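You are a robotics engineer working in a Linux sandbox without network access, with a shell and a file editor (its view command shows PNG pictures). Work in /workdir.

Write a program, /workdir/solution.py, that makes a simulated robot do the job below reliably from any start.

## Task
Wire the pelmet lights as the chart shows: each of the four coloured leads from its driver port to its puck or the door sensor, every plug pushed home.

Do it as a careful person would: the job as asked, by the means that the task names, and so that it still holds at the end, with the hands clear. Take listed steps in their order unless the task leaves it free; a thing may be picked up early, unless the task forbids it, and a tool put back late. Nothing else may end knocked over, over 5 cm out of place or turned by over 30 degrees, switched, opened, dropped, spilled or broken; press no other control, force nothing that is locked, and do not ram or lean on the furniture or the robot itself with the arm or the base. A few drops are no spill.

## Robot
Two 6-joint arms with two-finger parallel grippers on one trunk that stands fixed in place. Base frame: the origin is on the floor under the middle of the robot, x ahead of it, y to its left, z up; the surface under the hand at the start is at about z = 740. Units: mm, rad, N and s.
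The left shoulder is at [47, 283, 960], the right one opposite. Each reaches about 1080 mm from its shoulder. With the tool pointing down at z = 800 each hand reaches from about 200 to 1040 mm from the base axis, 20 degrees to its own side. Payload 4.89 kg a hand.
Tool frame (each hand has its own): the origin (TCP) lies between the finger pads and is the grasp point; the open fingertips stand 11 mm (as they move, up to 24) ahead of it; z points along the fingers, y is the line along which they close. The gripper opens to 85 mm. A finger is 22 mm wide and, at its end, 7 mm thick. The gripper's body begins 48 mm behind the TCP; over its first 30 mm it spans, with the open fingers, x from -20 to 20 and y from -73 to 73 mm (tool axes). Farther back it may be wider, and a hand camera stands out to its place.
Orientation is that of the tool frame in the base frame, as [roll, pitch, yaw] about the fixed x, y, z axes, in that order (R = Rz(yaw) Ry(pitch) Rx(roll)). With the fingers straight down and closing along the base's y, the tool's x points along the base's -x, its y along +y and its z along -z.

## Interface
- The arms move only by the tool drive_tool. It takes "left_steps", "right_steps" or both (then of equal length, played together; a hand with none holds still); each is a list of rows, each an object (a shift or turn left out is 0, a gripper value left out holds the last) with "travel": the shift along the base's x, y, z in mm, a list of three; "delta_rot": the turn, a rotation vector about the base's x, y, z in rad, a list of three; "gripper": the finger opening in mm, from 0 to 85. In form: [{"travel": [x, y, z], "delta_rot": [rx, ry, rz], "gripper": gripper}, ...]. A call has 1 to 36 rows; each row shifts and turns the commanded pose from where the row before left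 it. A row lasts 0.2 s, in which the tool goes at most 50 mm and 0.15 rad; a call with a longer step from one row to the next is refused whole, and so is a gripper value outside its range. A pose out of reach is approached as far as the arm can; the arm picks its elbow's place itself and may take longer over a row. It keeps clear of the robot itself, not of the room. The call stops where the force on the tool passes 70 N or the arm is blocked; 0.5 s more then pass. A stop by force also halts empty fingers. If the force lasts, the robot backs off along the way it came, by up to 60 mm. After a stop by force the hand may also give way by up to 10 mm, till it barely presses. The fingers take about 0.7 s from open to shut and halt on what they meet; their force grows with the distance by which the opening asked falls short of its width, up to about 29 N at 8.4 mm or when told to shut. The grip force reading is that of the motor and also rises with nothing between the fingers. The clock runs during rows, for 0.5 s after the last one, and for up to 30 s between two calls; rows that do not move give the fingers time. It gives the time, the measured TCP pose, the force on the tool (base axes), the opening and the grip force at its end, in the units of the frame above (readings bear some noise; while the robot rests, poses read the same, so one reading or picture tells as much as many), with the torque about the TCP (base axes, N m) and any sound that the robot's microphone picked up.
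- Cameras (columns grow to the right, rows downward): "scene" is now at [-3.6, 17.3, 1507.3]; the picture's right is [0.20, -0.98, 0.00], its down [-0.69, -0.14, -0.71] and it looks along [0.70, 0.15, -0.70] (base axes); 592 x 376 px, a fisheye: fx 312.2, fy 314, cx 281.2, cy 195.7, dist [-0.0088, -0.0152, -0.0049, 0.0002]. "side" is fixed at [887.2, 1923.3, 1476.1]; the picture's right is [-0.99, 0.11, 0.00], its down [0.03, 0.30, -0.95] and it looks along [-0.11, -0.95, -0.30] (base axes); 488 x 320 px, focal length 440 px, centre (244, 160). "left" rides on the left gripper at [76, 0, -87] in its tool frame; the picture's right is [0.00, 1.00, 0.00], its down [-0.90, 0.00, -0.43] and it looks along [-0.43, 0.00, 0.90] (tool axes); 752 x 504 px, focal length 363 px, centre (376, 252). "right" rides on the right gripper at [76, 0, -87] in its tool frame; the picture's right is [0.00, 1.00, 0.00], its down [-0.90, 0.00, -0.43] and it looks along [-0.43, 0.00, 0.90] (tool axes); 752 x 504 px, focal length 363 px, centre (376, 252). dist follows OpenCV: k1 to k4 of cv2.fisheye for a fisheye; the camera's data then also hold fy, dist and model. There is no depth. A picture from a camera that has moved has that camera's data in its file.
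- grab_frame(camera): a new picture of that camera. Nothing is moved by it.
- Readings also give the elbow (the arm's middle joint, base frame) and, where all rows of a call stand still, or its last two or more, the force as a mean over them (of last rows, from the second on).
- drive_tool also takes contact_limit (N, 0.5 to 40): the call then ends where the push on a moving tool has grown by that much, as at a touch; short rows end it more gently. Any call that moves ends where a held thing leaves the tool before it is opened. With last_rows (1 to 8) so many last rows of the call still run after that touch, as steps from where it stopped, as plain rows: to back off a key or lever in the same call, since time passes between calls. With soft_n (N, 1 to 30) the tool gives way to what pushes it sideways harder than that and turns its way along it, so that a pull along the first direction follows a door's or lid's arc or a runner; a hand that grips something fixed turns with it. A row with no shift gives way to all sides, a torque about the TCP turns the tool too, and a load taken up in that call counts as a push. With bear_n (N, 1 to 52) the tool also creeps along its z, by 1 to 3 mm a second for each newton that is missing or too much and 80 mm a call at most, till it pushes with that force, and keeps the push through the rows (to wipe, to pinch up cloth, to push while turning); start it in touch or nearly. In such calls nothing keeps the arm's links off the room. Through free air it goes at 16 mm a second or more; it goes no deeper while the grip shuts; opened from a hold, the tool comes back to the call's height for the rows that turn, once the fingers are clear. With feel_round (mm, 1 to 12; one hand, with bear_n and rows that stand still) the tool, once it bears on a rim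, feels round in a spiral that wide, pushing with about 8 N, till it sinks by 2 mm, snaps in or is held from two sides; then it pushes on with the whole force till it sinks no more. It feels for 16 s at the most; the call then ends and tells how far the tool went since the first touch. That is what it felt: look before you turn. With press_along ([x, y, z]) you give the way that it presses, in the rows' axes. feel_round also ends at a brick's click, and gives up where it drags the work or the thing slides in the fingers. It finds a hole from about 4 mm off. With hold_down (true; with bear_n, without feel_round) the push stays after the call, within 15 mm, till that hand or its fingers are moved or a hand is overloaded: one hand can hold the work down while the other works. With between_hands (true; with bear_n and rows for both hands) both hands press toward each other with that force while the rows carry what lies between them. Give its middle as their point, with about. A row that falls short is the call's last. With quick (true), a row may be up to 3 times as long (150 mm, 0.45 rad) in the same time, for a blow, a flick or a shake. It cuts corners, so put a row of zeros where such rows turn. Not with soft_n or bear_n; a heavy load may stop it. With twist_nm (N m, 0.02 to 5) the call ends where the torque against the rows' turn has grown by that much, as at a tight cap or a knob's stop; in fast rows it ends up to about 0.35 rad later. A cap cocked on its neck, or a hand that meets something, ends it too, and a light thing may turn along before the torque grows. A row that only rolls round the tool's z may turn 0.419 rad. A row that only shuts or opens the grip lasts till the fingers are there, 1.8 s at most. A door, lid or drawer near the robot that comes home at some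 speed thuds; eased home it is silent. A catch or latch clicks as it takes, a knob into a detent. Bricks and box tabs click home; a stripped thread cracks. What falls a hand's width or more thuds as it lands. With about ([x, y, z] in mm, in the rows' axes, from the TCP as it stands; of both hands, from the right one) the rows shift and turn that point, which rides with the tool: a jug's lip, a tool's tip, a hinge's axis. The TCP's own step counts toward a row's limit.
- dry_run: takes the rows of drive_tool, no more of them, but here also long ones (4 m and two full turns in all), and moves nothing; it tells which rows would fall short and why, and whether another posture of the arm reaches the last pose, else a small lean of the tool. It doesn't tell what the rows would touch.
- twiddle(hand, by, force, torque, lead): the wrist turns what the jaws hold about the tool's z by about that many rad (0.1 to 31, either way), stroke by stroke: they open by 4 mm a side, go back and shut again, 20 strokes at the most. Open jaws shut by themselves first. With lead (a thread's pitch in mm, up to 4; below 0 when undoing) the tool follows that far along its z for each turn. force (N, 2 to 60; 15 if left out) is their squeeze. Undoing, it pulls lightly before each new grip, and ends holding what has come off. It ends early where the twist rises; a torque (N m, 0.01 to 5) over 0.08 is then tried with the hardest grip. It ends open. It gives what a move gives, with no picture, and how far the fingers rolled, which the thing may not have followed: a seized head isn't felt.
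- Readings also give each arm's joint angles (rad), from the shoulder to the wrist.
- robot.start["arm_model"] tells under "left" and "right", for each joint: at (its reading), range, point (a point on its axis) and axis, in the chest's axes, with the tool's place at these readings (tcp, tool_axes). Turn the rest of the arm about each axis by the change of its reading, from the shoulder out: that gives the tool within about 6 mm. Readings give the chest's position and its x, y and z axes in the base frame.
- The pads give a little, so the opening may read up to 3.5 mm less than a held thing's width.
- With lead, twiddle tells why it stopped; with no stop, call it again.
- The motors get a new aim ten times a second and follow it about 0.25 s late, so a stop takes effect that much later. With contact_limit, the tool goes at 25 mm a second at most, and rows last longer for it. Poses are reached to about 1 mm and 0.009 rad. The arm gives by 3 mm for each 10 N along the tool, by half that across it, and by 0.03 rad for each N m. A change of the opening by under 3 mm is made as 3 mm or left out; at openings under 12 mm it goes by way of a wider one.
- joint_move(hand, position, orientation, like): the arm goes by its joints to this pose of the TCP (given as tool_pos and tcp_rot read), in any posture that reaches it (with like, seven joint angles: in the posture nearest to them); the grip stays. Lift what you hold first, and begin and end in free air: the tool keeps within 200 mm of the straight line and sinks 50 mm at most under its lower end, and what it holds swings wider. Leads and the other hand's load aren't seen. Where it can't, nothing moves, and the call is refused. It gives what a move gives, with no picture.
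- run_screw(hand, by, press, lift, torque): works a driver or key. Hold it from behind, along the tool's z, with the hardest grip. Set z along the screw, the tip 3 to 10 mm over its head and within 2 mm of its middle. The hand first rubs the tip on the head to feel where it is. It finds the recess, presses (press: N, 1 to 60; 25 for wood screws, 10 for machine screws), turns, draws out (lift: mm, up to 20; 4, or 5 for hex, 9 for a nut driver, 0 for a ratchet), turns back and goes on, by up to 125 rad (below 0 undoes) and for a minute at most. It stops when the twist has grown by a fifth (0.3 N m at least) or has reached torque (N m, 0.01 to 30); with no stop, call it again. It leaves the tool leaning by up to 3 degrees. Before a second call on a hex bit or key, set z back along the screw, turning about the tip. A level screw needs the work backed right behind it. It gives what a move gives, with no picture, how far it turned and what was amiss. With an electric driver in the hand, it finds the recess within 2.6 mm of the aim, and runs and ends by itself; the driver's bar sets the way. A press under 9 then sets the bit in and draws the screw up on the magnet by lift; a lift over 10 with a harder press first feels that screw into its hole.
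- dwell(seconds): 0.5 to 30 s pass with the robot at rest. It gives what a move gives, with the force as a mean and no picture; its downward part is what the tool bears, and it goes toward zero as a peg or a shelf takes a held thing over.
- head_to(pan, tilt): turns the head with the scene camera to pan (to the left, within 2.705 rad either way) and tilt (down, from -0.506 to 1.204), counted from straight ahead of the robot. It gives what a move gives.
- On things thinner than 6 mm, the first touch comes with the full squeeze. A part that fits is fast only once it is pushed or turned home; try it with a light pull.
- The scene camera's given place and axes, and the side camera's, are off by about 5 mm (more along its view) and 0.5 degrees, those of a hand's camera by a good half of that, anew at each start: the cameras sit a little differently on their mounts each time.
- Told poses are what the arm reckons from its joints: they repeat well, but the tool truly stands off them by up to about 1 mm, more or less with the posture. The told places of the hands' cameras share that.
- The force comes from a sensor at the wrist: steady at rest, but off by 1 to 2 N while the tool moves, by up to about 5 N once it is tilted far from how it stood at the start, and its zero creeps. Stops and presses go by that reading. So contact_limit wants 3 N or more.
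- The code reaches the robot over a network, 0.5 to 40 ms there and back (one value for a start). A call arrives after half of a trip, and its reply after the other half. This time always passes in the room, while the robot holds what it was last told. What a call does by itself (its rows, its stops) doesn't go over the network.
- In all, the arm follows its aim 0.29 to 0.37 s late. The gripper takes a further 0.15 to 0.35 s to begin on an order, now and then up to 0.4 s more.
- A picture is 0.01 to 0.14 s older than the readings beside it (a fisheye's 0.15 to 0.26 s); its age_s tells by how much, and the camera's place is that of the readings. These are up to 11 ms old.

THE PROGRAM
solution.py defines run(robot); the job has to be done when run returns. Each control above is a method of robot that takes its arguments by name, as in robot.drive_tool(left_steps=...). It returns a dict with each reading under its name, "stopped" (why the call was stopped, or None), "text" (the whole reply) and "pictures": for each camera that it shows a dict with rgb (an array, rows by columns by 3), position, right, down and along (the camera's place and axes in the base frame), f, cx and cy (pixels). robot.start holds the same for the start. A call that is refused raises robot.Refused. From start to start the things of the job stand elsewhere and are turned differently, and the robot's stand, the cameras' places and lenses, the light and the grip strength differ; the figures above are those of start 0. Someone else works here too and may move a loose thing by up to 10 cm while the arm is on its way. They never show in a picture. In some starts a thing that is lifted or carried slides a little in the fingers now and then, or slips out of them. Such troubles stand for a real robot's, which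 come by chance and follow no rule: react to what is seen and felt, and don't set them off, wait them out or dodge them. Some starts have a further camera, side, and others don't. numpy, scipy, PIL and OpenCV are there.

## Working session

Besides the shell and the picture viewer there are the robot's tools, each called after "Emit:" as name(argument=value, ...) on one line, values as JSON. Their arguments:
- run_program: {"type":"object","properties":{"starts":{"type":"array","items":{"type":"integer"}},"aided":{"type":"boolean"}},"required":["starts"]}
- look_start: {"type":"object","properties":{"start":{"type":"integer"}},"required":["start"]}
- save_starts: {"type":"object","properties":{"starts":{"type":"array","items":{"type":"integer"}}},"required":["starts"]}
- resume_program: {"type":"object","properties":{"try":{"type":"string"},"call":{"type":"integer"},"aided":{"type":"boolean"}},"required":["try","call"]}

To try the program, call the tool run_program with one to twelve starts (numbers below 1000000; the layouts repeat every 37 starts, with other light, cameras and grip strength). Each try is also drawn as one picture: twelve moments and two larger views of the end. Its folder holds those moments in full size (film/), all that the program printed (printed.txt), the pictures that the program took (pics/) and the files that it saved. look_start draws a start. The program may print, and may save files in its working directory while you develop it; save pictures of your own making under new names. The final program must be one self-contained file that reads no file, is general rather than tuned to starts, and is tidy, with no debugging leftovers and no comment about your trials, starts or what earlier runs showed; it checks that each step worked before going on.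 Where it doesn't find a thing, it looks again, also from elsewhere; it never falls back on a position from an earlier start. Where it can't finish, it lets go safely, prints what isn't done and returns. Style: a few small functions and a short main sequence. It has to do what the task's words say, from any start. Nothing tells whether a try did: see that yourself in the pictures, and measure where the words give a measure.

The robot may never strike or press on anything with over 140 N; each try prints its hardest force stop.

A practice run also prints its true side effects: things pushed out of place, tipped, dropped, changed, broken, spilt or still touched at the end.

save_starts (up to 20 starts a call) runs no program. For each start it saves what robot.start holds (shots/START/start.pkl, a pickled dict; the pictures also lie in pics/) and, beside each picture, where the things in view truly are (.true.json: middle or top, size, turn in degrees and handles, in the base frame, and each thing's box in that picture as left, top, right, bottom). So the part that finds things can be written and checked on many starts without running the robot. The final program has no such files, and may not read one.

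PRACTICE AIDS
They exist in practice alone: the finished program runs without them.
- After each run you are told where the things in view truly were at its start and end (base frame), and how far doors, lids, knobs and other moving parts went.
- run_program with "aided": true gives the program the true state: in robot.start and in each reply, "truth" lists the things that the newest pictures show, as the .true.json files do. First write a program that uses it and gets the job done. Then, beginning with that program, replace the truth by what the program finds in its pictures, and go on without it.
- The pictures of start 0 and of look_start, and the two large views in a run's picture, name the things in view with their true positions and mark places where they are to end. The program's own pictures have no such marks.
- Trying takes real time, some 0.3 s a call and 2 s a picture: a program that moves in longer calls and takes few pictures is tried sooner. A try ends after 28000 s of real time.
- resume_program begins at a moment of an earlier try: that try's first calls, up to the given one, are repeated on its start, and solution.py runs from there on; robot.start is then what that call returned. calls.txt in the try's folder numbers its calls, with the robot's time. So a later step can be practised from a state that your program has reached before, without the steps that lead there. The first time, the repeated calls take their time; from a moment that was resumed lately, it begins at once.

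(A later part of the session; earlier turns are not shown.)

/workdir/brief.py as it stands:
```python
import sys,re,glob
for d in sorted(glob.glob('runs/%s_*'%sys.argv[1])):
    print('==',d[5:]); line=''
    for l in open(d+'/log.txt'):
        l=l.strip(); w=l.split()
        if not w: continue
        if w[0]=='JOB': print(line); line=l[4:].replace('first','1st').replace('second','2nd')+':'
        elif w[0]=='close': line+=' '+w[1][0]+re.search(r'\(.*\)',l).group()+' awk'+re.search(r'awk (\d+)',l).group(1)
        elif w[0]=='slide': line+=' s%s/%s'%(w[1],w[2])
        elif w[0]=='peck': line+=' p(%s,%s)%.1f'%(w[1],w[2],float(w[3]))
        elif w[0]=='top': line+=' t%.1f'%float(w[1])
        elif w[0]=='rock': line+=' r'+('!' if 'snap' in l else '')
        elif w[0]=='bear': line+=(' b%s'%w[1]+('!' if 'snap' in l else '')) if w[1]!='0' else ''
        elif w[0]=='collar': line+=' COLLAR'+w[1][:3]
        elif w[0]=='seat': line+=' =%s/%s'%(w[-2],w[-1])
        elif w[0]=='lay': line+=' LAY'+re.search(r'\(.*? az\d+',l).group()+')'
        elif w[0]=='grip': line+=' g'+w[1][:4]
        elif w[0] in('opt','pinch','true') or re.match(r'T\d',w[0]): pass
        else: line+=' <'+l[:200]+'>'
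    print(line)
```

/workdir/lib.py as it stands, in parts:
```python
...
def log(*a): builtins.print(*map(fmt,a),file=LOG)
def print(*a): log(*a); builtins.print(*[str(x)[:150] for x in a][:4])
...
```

View /workdir/runs/023_start48/film.png

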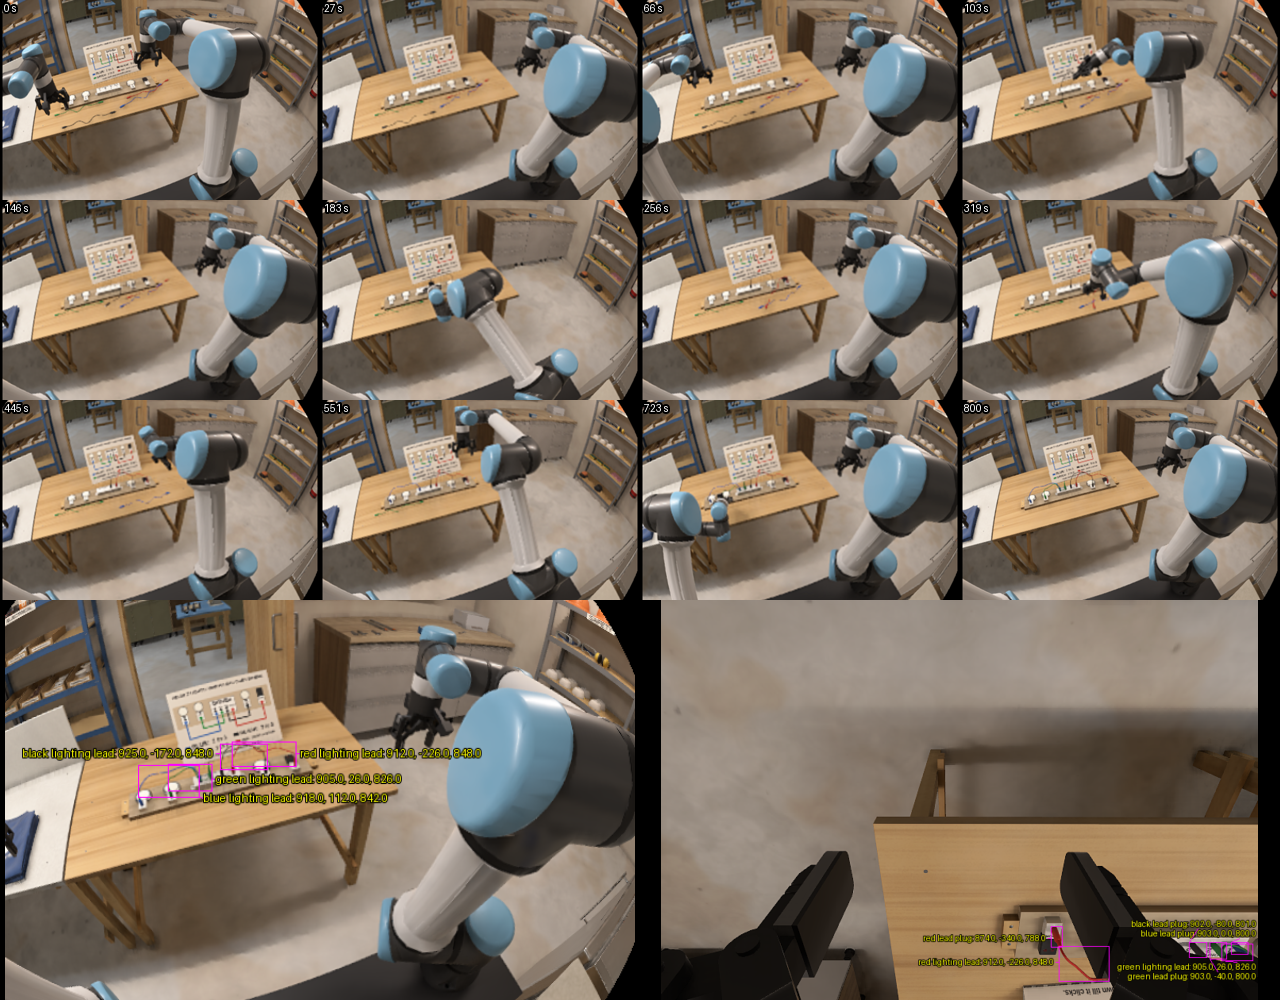

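Emit:
run_program(starts=[58,59,60,63,64,65,67,68,69,71,73,75], aided=true)

```text
start 58: the program ran to its end; ended at 689 s after 421 calls; force stops 0; side effects: none; picture: runs/024_start58/film.png
truly, at the start (base frame, mm): blue lighting lead middle [612.0, -169.0, 743.0]; blue lead plug middle [606.0, -2.0, 746.0], turned 1.0 degrees; blue lead plug middle [611.0, -335.0, 746.0], turned -179.0 degrees; green lighting lead middle [707.0, 249.0, 743.0]; green lead plug middle [707.0, 82.0, 746.0], turned -179.0 degrees; green lead plug middle [699.0, 414.0, 746.0], turned 1.0 degrees; black lighting lead middle [736.0, 304.0, 744.0]; black lead plug middle [742.0, 137.0, 746.0], turned 180.0 degrees; black lead plug middle [740.0, 469.0, 746.0], turned 0.0 degrees; red lighting lead middle [693.0, -141.0, 743.0]; red lead plug middle [672.0, 26.0, 746.0], turned 6.0 degrees; red lead plug middle [705.0, -309.0, 746.0], turned -174.0 degrees; lighting chart middle [1031.0, 155.0, 873.0], turned -87.0 degrees
truly, at the end (base frame, mm): blue lighting lead middle [820.0, 204.0, 837.0]; blue lead plug middle [775.0, 320.0, 790.0], turned -54.0 degrees; blue lead plug middle [803.0, 100.0, 800.0], turned -179.0 degrees; green lighting lead middle [807.0, 124.0, 827.0]; green lead plug middle [804.0, 60.0, 800.0], turned -176.0 degrees; green lead plug middle [775.0, 210.0, 790.0], turned -140.0 degrees; black lighting lead middle [828.0, -48.0, 837.0]; black lead plug middle [774.0, -130.0, 790.0], turned -81.0 degrees; black lead plug middle [803.0, 20.0, 800.0], turned 5.0 degrees; red lighting lead middle [813.0, -143.0, 836.0]; red lead plug middle [803.0, -20.0, 798.0], turned -146.0 degrees
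filled 8 missing set()

start 59: the program ran to its end; ended at 714 s after 406 calls; force stops 0; side effects: none; picture: runs/024_start59/film.png
truly, at the start (base frame, mm): blue lighting lead middle [692.0, -292.0, 743.0]; blue lead plug middle [687.0, -126.0, 746.0], turned 0.0 degrees; blue lead plug middle [689.0, -458.0, 746.0], turned -180.0 degrees; green lighting lead middle [769.0, 147.0, 743.0]; green lead plug middle [783.0, -20.0, 746.0], turned -174.0 degrees; green lead plug middle [747.0, 311.0, 746.0], turned 6.0 degrees; black lighting lead middle [714.0, 141.0, 743.0]; black lead plug middle [712.0, -26.0, 746.0], turned -179.0 degrees; black lead plug middle [708.0, 306.0, 746.0], turned 1.0 degrees; red lighting lead middle [785.0, -374.0, 743.0]; red lead plug middle [770.0, -206.0, 746.0], turned 7.0 degrees; red lead plug middle [811.0, -540.0, 746.0], turned -173.0 degrees
truly, at the end (base frame, mm): blue lighting lead middle [862.0, 51.0, 833.0]; blue lead plug middle [824.0, 170.0, 790.0], turned -147.0 degrees; blue lead plug middle [853.0, -50.0, 800.0], turned 177.0 degrees; green lighting lead middle [877.0, 8.0, 836.0]; green lead plug middle [853.0, -90.0, 800.0], turned -35.0 degrees; green lead plug middle [824.0, 60.0, 790.0], turned 3.0 degrees; black lighting lead middle [873.0, -224.0, 843.0]; black lead plug middle [824.0, -280.0, 790.0], turned 177.0 degrees; black lead plug middle [853.0, -130.0, 800.0], turned -123.0 degrees; red lighting lead middle [865.0, -276.0, 846.0]; red lead plug middle [853.0, -170.0, 798.0], turned 4.0 degrees; red lead plug middle [824.0, -390.0, 788.0], turned -54.0 degrees
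filled 8 missing set()

start 60: the program ran to its end; ended at 668 s after 409 calls; force stops 0; side effects: none; picture: runs/024_start60/film.png
truly, at the start (base frame, mm): blue lighting lead middle [628.0, -320.0, 743.0]; blue lead plug middle [643.0, -155.0, 746.0], turned -7.0 degrees; blue lead plug middle [605.0, -485.0, 746.0], turned 174.0 degrees; green lighting lead middle [707.0, 85.0, 743.0]; green lead plug middle [648.0, -71.0, 746.0], turned 170.0 degrees; green lead plug middle [706.0, 256.0, 746.0], turned -10.0 degrees; black lighting lead middle [694.0, 243.0, 743.0]; black lead plug middle [664.0, 79.0, 746.0], turned 171.0 degrees; black lead plug middle [716.0, 407.0, 746.0], turned -9.0 degrees; red lighting lead middle [716.0, -213.0, 743.0]; red lead plug middle [723.0, -44.0, 746.0], turned -4.0 degrees; red lead plug middle [700.0, -381.0, 746.0], turned 176.0 degrees
truly, at the end (base frame, mm): blue lighting lead middle [811.0, 101.0, 835.0]; blue lead plug middle [774.0, 220.0, 791.0], turned -148.0 degrees; blue lead plug middle [803.0, 0.0, 801.0], turned 176.0 degrees; green lighting lead middle [783.0, 58.0, 801.0]; green lead plug middle [803.0, -39.0, 800.0], turned -12.0 degrees; green lead plug middle [774.0, 110.0, 790.0], turned -2.0 degrees; black lighting lead middle [823.0, -178.0, 837.0]; black lead plug middle [775.0, -230.0, 790.0], turned 176.0 degrees; black lead plug middle [804.0, -80.0, 801.0], turned -150.0 degrees; red lighting lead middle [817.0, -225.0, 839.0]; red lead plug middle [803.0, -120.0, 798.0], turned -12.0 degrees
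filled 8 missing set()

start 63: the program ran to its end; ended at 676 s after 419 calls; force stops 0; side effects: none; picture: runs/024_start63/film.png
truly, at the start (base frame, mm): blue lighting lead middle [615.0, -139.0, 743.0]; blue lead plug middle [625.0, 27.0, 746.0], turned -5.0 degrees; blue lead plug middle [596.0, -305.0, 746.0], turned 175.0 degrees; green lighting lead middle [725.0, 246.0, 743.0]; green lead plug middle [724.0, 80.0, 746.0], turned 176.0 degrees; green lead plug middle [747.0, 412.0, 746.0], turned -4.0 degrees; black lighting lead middle [668.0, 321.0, 743.0]; black lead plug middle [671.0, 155.0, 746.0], turned -177.0 degrees; black lead plug middle [656.0, 487.0, 746.0], turned 2.0 degrees; red lighting lead middle [724.0, -203.0, 743.0]; red lead plug middle [703.0, -35.0, 746.0], turned 6.0 degrees; red lead plug middle [737.0, -370.0, 746.0], turned -174.0 degrees
truly, at the end (base frame, mm): blue lighting lead middle [811.0, 203.0, 833.0]; blue lead plug middle [774.0, 320.0, 790.0], turned -152.0 degrees; blue lead plug middle [804.0, 100.0, 800.0], turned -180.0 degrees; green lighting lead middle [825.0, 124.0, 855.0]; green lead plug middle [803.0, 60.0, 800.0], turned -166.0 degrees; green lead plug middle [775.0, 210.0, 791.0], turned 9.0 degrees; black lighting lead middle [804.0, -37.0, 815.0]; black lead plug middle [775.0, -130.0, 790.0], turned -53.0 degrees; black lead plug middle [803.0, 20.0, 801.0], turned 5.0 degrees; red lighting lead middle [813.0, -142.0, 839.0]; red lead plug middle [803.0, -20.0, 798.0], turned -149.0 degrees; red lead plug middle [774.0, -240.0, 788.0], turned -180.0 degrees
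filled 8 missing set()

start 64: the program ran to its end; ended at 661 s after 384 calls; force stops 0; side effects: none; picture: runs/024_start64/film.png
truly, at the start (base frame, mm): blue lighting lead middle [666.0, -282.0, 743.0]; blue lead plug middle [665.0, -115.0, 746.0], turned -1.0 degrees; blue lead plug middle [659.0, -448.0, 746.0], turned 179.0 degrees; green lighting lead middle [696.0, 221.0, 743.0]; green lead plug middle [675.0, 56.0, 746.0], turned 174.0 degrees; green lead plug middle [709.0, 387.0, 746.0], turned -6.0 degrees; black lighting lead middle [643.0, 180.0, 743.0]; black lead plug middle [625.0, 14.0, 746.0], turned 175.0 degrees; black lead plug middle [652.0, 345.0, 746.0], turned -5.0 degrees; red lighting lead middle [722.0, -287.0, 743.0]; red lead plug middle [726.0, -117.0, 746.0], turned 4.0 degrees; red lead plug middle [752.0, -453.0, 746.0], turned -176.0 degrees
truly, at the end (base frame, mm): blue lighting lead middle [813.0, 172.0, 834.0]; blue lead plug middle [774.0, 270.0, 790.0], turned 2.0 degrees; blue lead plug middle [803.0, 49.0, 800.0], turned -55.0 degrees; green lighting lead middle [830.0, 72.0, 836.0]; green lead plug middle [803.0, 9.0, 800.0], turned -179.0 degrees; green lead plug middle [774.0, 160.0, 790.0], turned -142.0 degrees; black lighting lead middle [823.0, -124.0, 847.0]; black lead plug middle [773.0, -180.0, 790.0], turned 176.0 degrees; black lead plug middle [803.0, -30.0, 801.0], turned -123.0 degrees; red lighting lead middle [814.0, -177.0, 852.0]; red lead plug middle [803.0, -70.0, 798.0], turned 5.0 degrees
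filled 8 missing set()

start 65: the program ran to its end; ended at 704 s after 407 calls; force stops 0; side effects: none; picture: runs/024_start65/film.png
truly, at the start (base frame, mm): blue lighting lead middle [769.0, -367.0, 743.0]; blue lead plug middle [762.0, -200.0, 746.0], turned 4.0 degrees; blue lead plug middle [786.0, -532.0, 746.0], turned -176.0 degrees; green lighting lead middle [735.0, 74.0, 743.0]; green lead plug middle [745.0, -93.0, 746.0], turned -175.0 degrees; green lead plug middle [717.0, 239.0, 746.0], turned 4.0 degrees; black lighting lead middle [746.0, 193.0, 743.0]; black lead plug middle [721.0, 29.0, 746.0], turned -53.0 degrees; black lead plug middle [761.0, 358.0, 746.0], turned -7.0 degrees; red lighting lead middle [801.0, -293.0, 743.0]; red lead plug middle [803.0, -125.0, 746.0], turned -2.0 degrees; red lead plug middle [790.0, -461.0, 746.0], turned 178.0 degrees
truly, at the end (base frame, mm): blue lighting lead middle [912.0, 105.0, 839.0]; blue lead plug middle [874.0, 220.0, 790.0], turned -109.0 degrees; blue lead plug middle [903.0, 0.0, 800.0], turned 179.0 degrees; green lighting lead middle [930.0, 27.0, 839.0]; green lead plug middle [903.0, -40.0, 801.0], turned -176.0 degrees; green lead plug middle [874.0, 110.0, 790.0], turned -127.0 degrees; black lighting lead middle [927.0, -176.0, 840.0]; black lead plug middle [874.0, -230.0, 790.0], turned -176.0 degrees; black lead plug middle [903.0, -80.0, 800.0], turned -125.0 degrees; red lighting lead middle [912.0, -223.0, 837.0]; red lead plug middle [903.0, -120.0, 798.0], turned 3.0 degrees; red lead plug middle [874.0, -340.0, 788.0], turned -34.0 degrees
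filled 8 missing set()

start 67: the program ran to its end; ended at 660 s after 406 calls; force stops 0; side effects: none; picture: runs/024_start67/film.png
truly, at the start (base frame, mm): blue lighting lead middle [740.0, -297.0, 748.0]; blue lead plug middle [737.0, -132.0, 746.0], turned -2.0 degrees; blue lead plug middle [727.0, -464.0, 746.0], turned 178.0 degrees; green lighting lead middle [692.0, 85.0, 744.0]; green lead plug middle [666.0, -77.0, 746.0], turned 171.0 degrees; green lead plug middle [705.0, 246.0, 747.0], turned -33.0 degrees; black lighting lead middle [717.0, 163.0, 743.0]; black lead plug middle [725.0, -4.0, 746.0], turned -176.0 degrees; black lead plug middle [701.0, 328.0, 746.0], turned 4.0 degrees; red lighting lead middle [685.0, -367.0, 743.0]; red lead plug middle [681.0, -198.0, 746.0], turned 0.0 degrees; red lead plug middle [681.0, -535.0, 746.0], turned -180.0 degrees
truly, at the end (base frame, mm): blue lighting lead middle [810.0, 50.0, 829.0]; blue lead plug middle [775.0, 170.0, 791.0], turned 165.0 degrees; blue lead plug middle [804.0, -50.0, 801.0], turned 172.0 degrees; green lighting lead middle [832.0, -28.0, 832.0]; green lead plug middle [803.0, -90.0, 800.0], turned 172.0 degrees; green lead plug middle [775.0, 60.0, 790.0], turned -145.0 degrees; black lighting lead middle [800.0, -187.0, 812.0]; black lead plug middle [774.0, -280.0, 790.0], turned -54.0 degrees; black lead plug middle [803.0, -130.0, 800.0], turned 2.0 degrees; red lighting lead middle [814.0, -293.0, 838.0]; red lead plug middle [803.0, -170.0, 798.0], turned -128.0 degrees; red lead plug middle [774.0, -390.0, 788.0], turned 173.0 degrees
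filled 8 missing set()

start 68: the program ran to its end; ended at 649 s after 394 calls; force stops 0; side effects: none; picture: runs/024_start68/film.png
truly, at the start (base frame, mm): blue lighting lead middle [554.0, -166.0, 745.0]; blue lead plug middle [526.0, -2.0, 746.0], turned -170.0 degrees; blue lead plug middle [607.0, -324.0, 746.0], turned 22.0 degrees; green lighting lead middle [706.0, 294.0, 743.0]; green lead plug middle [666.0, 130.0, 746.0], turned 159.0 degrees; green lead plug middle [786.0, 440.0, 746.0], turned -21.0 degrees; black lighting lead middle [602.0, 244.0, 743.0]; black lead plug middle [571.0, 80.0, 746.0], turned 171.0 degrees; black lead plug middle [624.0, 409.0, 746.0], turned -9.0 degrees; red lighting lead middle [606.0, -209.0, 743.0]; red lead plug middle [640.0, -44.0, 746.0], turned -12.0 degrees; red lead plug middle [560.0, -371.0, 746.0], turned 166.0 degrees; lighting chart middle [998.0, 72.0, 873.0], turned -107.0 degrees
truly, at the end (base frame, mm): blue lighting lead middle [760.0, 163.0, 844.0]; blue lead plug middle [724.0, 270.0, 790.0], turned -168.0 degrees; blue lead plug middle [754.0, 50.0, 801.0], turned 75.0 degrees; green lighting lead middle [722.0, 71.0, 845.0]; green lead plug middle [753.0, 9.0, 801.0], turned 175.0 degrees; green lead plug middle [724.0, 160.0, 790.0], turned -51.0 degrees; black lighting lead middle [770.0, -127.0, 841.0]; black lead plug middle [724.0, -180.0, 791.0], turned 177.0 degrees; black lead plug middle [753.0, -30.0, 800.0], turned -125.0 degrees; red lighting lead middle [765.0, -191.0, 842.0]; red lead plug middle [753.0, -70.0, 798.0], turned -151.0 degrees
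filled 8 missing set()

start 69: the program ran to its end; ended at 668 s after 404 calls; force stops 0; side effects: none; picture: runs/024_start69/film.png
truly, at the start (base frame, mm): blue lighting lead middle [670.0, -371.0, 748.0]; blue lead plug middle [611.0, -214.0, 746.0], turned 20.0 degrees; blue lead plug middle [722.0, -527.0, 746.0], turned -160.0 degrees; green lighting lead middle [679.0, 131.0, 743.0]; green lead plug middle [657.0, -34.0, 746.0], turned 168.0 degrees; green lead plug middle [725.0, 291.0, 746.0], turned -12.0 degrees; black lighting lead middle [616.0, 151.0, 743.0]; black lead plug middle [602.0, -16.0, 746.0], turned 177.0 degrees; black lead plug middle [622.0, 316.0, 746.0], turned -3.0 degrees; red lighting lead middle [686.0, -255.0, 743.0]; red lead plug middle [695.0, -85.0, 746.0], turned -4.0 degrees; red lead plug middle [671.0, -422.0, 746.0], turned 175.0 degrees
truly, at the end (base frame, mm): blue lighting lead middle [760.0, 49.0, 834.0]; blue lead plug middle [724.0, 170.0, 790.0], turned -165.0 degrees; blue lead plug middle [753.0, -50.0, 800.0], turned 171.0 degrees; green lighting lead middle [778.0, -21.0, 852.0]; green lead plug middle [754.0, -90.0, 800.0], turned -174.0 degrees; green lead plug middle [724.0, 60.0, 790.0], turned 5.0 degrees; black lighting lead middle [776.0, -227.0, 841.0]; black lead plug middle [723.0, -280.0, 791.0], turned 177.0 degrees; black lead plug middle [754.0, -130.0, 800.0], turned -129.0 degrees; red lighting lead middle [760.0, -292.0, 841.0]; red lead plug middle [753.0, -170.0, 798.0], turned -148.0 degrees; red lead plug middle [724.0, -390.0, 788.0], turned -177.0 degrees
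filled 8 missing set()

start 71: the program ran to its end; ended at 700 s after 406 calls; force stops 0; side effects: none; picture: runs/024_start71/film.png
truly, at the start (base frame, mm): blue lighting lead middle [708.0, -202.0, 743.0]; blue lead plug middle [702.0, -36.0, 746.0], turned 1.0 degrees; blue lead plug middle [707.0, -369.0, 746.0], turned -179.0 degrees; green lighting lead middle [764.0, 214.0, 743.0]; green lead plug middle [753.0, 47.0, 746.0], turned 177.0 degrees; green lead plug middle [768.0, 379.0, 746.0], turned -2.0 degrees; black lighting lead middle [793.0, 347.0, 746.0]; black lead plug middle [795.0, 180.0, 746.0], turned 178.0 degrees; black lead plug middle [808.0, 512.0, 746.0], turned 175.0 degrees; red lighting lead middle [769.0, -162.0, 743.0]; red lead plug middle [788.0, 6.0, 746.0], turned -8.0 degrees; red lead plug middle [741.0, -328.0, 746.0], turned 172.0 degrees
truly, at the end (base frame, mm): blue lighting lead middle [863.0, 200.0, 831.0]; blue lead plug middle [825.0, 320.0, 790.0], turned -159.0 degrees; blue lead plug middle [853.0, 100.0, 800.0], turned 179.0 degrees; green lighting lead middle [858.0, 124.0, 826.0]; green lead plug middle [853.0, 60.0, 800.0], turned -176.0 degrees; green lead plug middle [825.0, 210.0, 790.0], turned -128.0 degrees; black lighting lead middle [872.0, -51.0, 849.0]; black lead plug middle [823.0, -130.0, 790.0], turned -120.0 degrees; black lead plug middle [854.0, 20.0, 800.0], turned 11.0 degrees; red lighting lead middle [862.0, -143.0, 840.0]; red lead plug middle [853.0, -20.0, 798.0], turned -146.0 degrees
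filled 8 missing set()

start 73: the program ran to its end; ended at 711 s after 431 calls; force stops 0; side effects: none; picture: runs/024_start73/film.png
truly, at the start (base frame, mm): blue lighting lead middle [699.0, -113.0, 744.0]; blue lead plug middle [740.0, 48.0, 746.0], turned -14.0 degrees; blue lead plug middle [659.0, -274.0, 746.0], turned 166.0 degrees; green lighting lead middle [718.0, 291.0, 743.0]; green lead plug middle [704.0, 125.0, 746.0], turned 176.0 degrees; green lead plug middle [725.0, 457.0, 746.0], turned -4.0 degrees; black lighting lead middle [667.0, 229.0, 743.0]; black lead plug middle [659.0, 62.0, 746.0], turned 179.0 degrees; black lead plug middle [668.0, 394.0, 746.0], turned -2.0 degrees; red lighting lead middle [742.0, -259.0, 743.0]; red lead plug middle [727.0, -90.0, 746.0], turned 11.0 degrees; red lead plug middle [794.0, -420.0, 746.0], turned -169.0 degrees
truly, at the end (base frame, mm): blue lighting lead middle [808.0, 200.0, 833.0]; blue lead plug middle [774.0, 320.0, 790.0], turned -112.0 degrees; blue lead plug middle [803.0, 100.0, 800.0], turned 112.0 degrees; green lighting lead middle [829.0, 122.0, 833.0]; green lead plug middle [803.0, 60.0, 800.0], turned 179.0 degrees; green lead plug middle [774.0, 210.0, 790.0], turned -146.0 degrees; black lighting lead middle [798.0, -54.0, 808.0]; black lead plug middle [774.0, -130.0, 790.0], turned -55.0 degrees; black lead plug middle [804.0, 20.0, 800.0], turned -3.0 degrees; red lighting lead middle [812.0, -131.0, 849.0]; red lead plug middle [803.0, -20.0, 798.0], turned -28.0 degrees; red lead plug middle [774.0, -240.0, 788.0], turned -176.0 degrees
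filled 8 missing set()

start 75: the program ran to its end; ended at 690 s after 404 calls; force stops 0; side effects: none; picture: runs/024_start75/film.png
truly, at the start (base frame, mm): blue lighting lead middle [643.0, -238.0, 743.0]; blue lead plug middle [588.0, -82.0, 746.0], turned 18.0 degrees; blue lead plug middle [691.0, -398.0, 746.0], turned -162.0 degrees; green lighting lead middle [660.0, 209.0, 743.0]; green lead plug middle [674.0, 43.0, 746.0], turned -174.0 degrees; green lead plug middle [637.0, 373.0, 746.0], turned 6.0 degrees; black lighting lead middle [607.0, 117.0, 743.0]; black lead plug middle [653.0, -43.0, 746.0], turned -163.0 degrees; black lead plug middle [554.0, 274.0, 746.0], turned 17.0 degrees; red lighting lead middle [675.0, -315.0, 747.0]; red lead plug middle [672.0, -146.0, 746.0], turned -1.0 degrees; red lead plug middle [668.0, -483.0, 746.0], turned 179.0 degrees
truly, at the end (base frame, mm): blue lighting lead middle [763.0, 123.0, 834.0]; blue lead plug middle [725.0, 220.0, 791.0], turned -5.0 degrees; blue lead plug middle [753.0, -1.0, 800.0], turned -26.0 degrees; green lighting lead middle [781.0, 23.0, 834.0]; green lead plug middle [753.0, -40.0, 800.0], turned -177.0 degrees; green lead plug middle [725.0, 110.0, 790.0], turned -147.0 degrees; black lighting lead middle [771.0, -169.0, 846.0]; black lead plug middle [725.0, -230.0, 791.0], turned -179.0 degrees; black lead plug middle [753.0, -80.0, 800.0], turned -123.0 degrees; red lighting lead middle [768.0, -225.0, 839.0]; red lead plug middle [753.0, -120.0, 798.0], turned 8.0 degrees; red lead plug middle [724.0, -340.0, 789.0], turned -32.0 degrees
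filled 8 missing set()
```

```bash
cd /workdir && cat > odd.py <<'E'
import sys,re,subprocess
for run in sys.argv[1:]:
    out=subprocess.run(['python3','brief.py',run],capture_output=True,text=True).stdout
    cur=''
    for l in out.split('\n'):
        if l.startswith('=='): cur=l[3:].replace('_start',':'); continue
        l=l.replace(' <filled 8 missing set()>','')
        l=re.sub(r'( =-?[\d.]+/[\d.]+){8}$','',l)
        s=re.search(r' s(-?[\d.]+)/([\d.]+)',l); t=re.search(r' t(-?[\d.]+)',l)
        odd=l.count('p(')>3 or '<' in l or 'b34' in l or 'LAY' in l or (s and (abs(float(s[1]))>4 or float(s[2])<0.33)) or (t and abs(float(t[1]))>2.8) or l.count('=')>2
        if odd: print(cur,l.replace(' b18','').replace(' r r r r r',' R')[:330])
E
python3 odd.py 024; python3 odd.py 023 | grep -v LAY
```

```text
024:58 blue puck 1 2nd: l(-84.2,252.3,9.7 az122 p-4 m0.78) awk14 LAY(-120.0,232.6,5.2 az156) g2.70
024:63 green puck 2 1st: l(-26.3,372.3,5.6 az86 p0 m0.95) awk0 g12.5 s-0.75/0.60 t1.2 p(0,0)0.3 p(2,0)0.1 p(-2,0)-0.1 p(4,0)-3.1 r r r! =2.25/0.93
024:75 blue port 1 2nd: l(-91.3,117.3,9.6 az236 p2 m0.92) awk0 g12.1 s0.25/0.63 t-0.5 p(0,0)-0.1 p(2,0)-0.1 p(-2,0)-0.2 p(4,0)-0.2 p(-4,0)-3.3! =-0.50/0.98
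023:42 red door sensor 2nd: r(-96.2,-239.7,6.4 az224 p0 m0.94) awk0 g12.5 s-2.25/0.63 t0.9 p(0,0)-0.2 p(2,0)-3.9 R =3.75/0.96 COLLAR6.1 b24 R b34 b34 r! =0.75/0.97
023:47 blue port 1 1st: r(-37.4,-378.1,5.8 az288 p0 m0.95) awk0 g12.4 s0.00/0.31 t0.2 p(0,0)-2.6! =-1.00/0.90
023:48 blue port 1 1st: r(-119.9,-382.0,6.0 az273 p0 m0.86) awk0 g12.4 s1.50/0.31 t-0.6 p(0,0)-3.6! =-1.00/0.75
023:55 black port 3 1st: l(-47.0,421.4,6.2 az91 p0 m0.91) awk0 g12.3 s6.25/0.56 t-5.3 p(0,0)-4.2 r r r! =1.25/0.84
023:55 blue puck 1 1st: l(-120.9,33.8,6.2 az92 p0 m0.94) awk0 g12.3 s-1.75/0.28 t1.5 p(0,0)-2.5 R =4.25/0.73 COLLAR6.9 b24! =0.00/0.82
023:56 green port 2 2nd: l(-163.0,-32.1,9.8 az211 p0 m0.91) awk0 g12.5 s-0.50/0.70 t0.1 p(0,0)-0.2 p(2,0)-0.2 p(-2,0)-0.3 p(4,0)-0.1 p(-4,0)-0.7 p(1,1.80)-0.2 p(-1,-1.80)0.2 p(1,-1.80)-0.3 p(-1,1.80)-0.1 p(6,0)-0.2 p(-6,0)-3.0! =0.25/0.95
```

```bash
cd /workdir && ls runs/024_start60 | grep -E 'final' ; python3 - <<'E'
import cv2,glob,numpy as np
fs=sorted(glob.glob('/workdir/runs/024_start60/s*final*.jpg'))
ims=[cv2.imread(f)[::-1,::-1] for f in fs]
cv2.imwrite('/workdir/viz/a.png',np.hstack(ims))
E
```

```text
k059_final.pkl
k060_final.pkl
s059_final_0.jpg
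s060_final_0.jpg
```

View /workdir/viz/a.png

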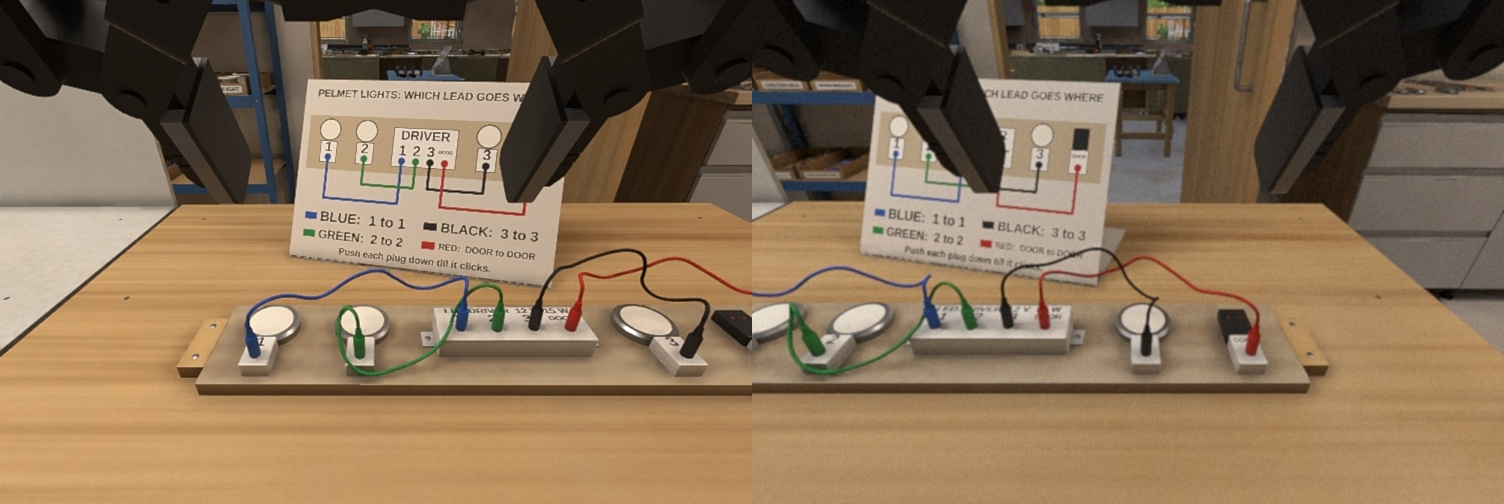

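```bash
cd /workdir && python3 - <<'E'
import glob,numpy as np,re
rim=[];hole=[];tops=[];sl=[]
for f in glob.glob('runs/02[34]_*/log.txt'):
    L=[l.split() for l in open(f)]
    for i,w in enumerate(L):
        if w[:1]==['peck']:
            (hole if L[i+1][0]=='bear' else rim).append(float(w[3]))
        if w[:1]==['top']: tops.append(float(w[2]))
print(np.sort(rim)); print(np.sort(hole)[-25:]); print(np.percentile(tops,[0,5,50,95,100]))
E
grep -m1 -A22 ' top' runs/023_start42/log.txt | head -5; grep -A32 -m1 'JOB red door sensor' runs/023_start42/log.txt | cut -c1-90
```

```text
[-1.  -0.7 -0.4 -0.4 -0.4 -0.3 -0.3 -0.3 -0.3 -0.3 -0.2 -0.2 -0.2 -0.2
 -0.2 -0.2 -0.2 -0.2 -0.2 -0.1 -0.1 -0.1 -0.1 -0.1 -0.1 -0.1 -0.1  0.
  0.   0.1  0.1  0.2  0.3]
[-2.6 -2.5 -2.5 -2.5 -2.5 -2.5 -2.5 -2.5 -2.5 -2.5 -2.5 -2.4 -2.4 -2.4
 -2.4 -2.4 -2.4 -2.3 -2.3 -2.2 -2.2 -2.2 -2.1 -2.1 -2.1]
[ 1.     6.055  9.4   13.58  16.3  ]
JOB red door sensor second
close right red(-96.2,-239.7,6.4 az224 p0 m0.94) awk 0 room 2.04 [849.82 706.47]
grip 12.50 [-0.1 -0.  -0.1] [-1.1 -2.1  2.5]
slide -2.25 0.63 12.50
top 0.88 12.30
peck 0 0 -0.20 [ 2.7  0.5 12.6]
peck 2 0 -3.90 [3.3 3.1 5.6]
bear 18 806.30 10.80 
bear 18 804.80 17.70 
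rock -0.06 803.40 17.80 
rock -0.06 801.70 17.70 
rock 0.18 805.00 15.90 
rock 0.06 806.00 15.20 
rock -0.12 803.30 14.60 
bear 0 803.90 -0.50 
seat door sensor 3.75 0.96
collar 6.10
bear 24 827.90 24.60 
rock -0.06 824.50 23.30 
rock -0.06 822.80 21.90 
rock 0.18 826.00 22.30 
rock 0.06 827.30 22.00 
rock -0.12 824.90 22.10 
bear 34 824.40 36.10 
bear 34 824.50 32.60 
rock -0.06 819.80 27.30 snap
bear 0 823.30 0.40 snap
seat door sensor 0.75 0.97
T230 [black(-141.8,101.2,6.4 az277 p0 m0.96) blue(-141.2,-55.0,6.4 az86 p0 m0.96) blue(-16
opt black(-141.8,101.2,6.4 az277 p0 m0.96) puck 3 0.00 200.00 True
opt blue(-141.2,-55.0,6.4 az86 p0 m0.96) puck 1 0.00 57.00 True
opt blue(-168.0,-384.8,6.4 az265 p0 m0.95) port 1 0.00 49.00 True
opt green(-100.8,14.2,6.4 az264 p0 m0.95) port 2 0.00 0.00 True
```

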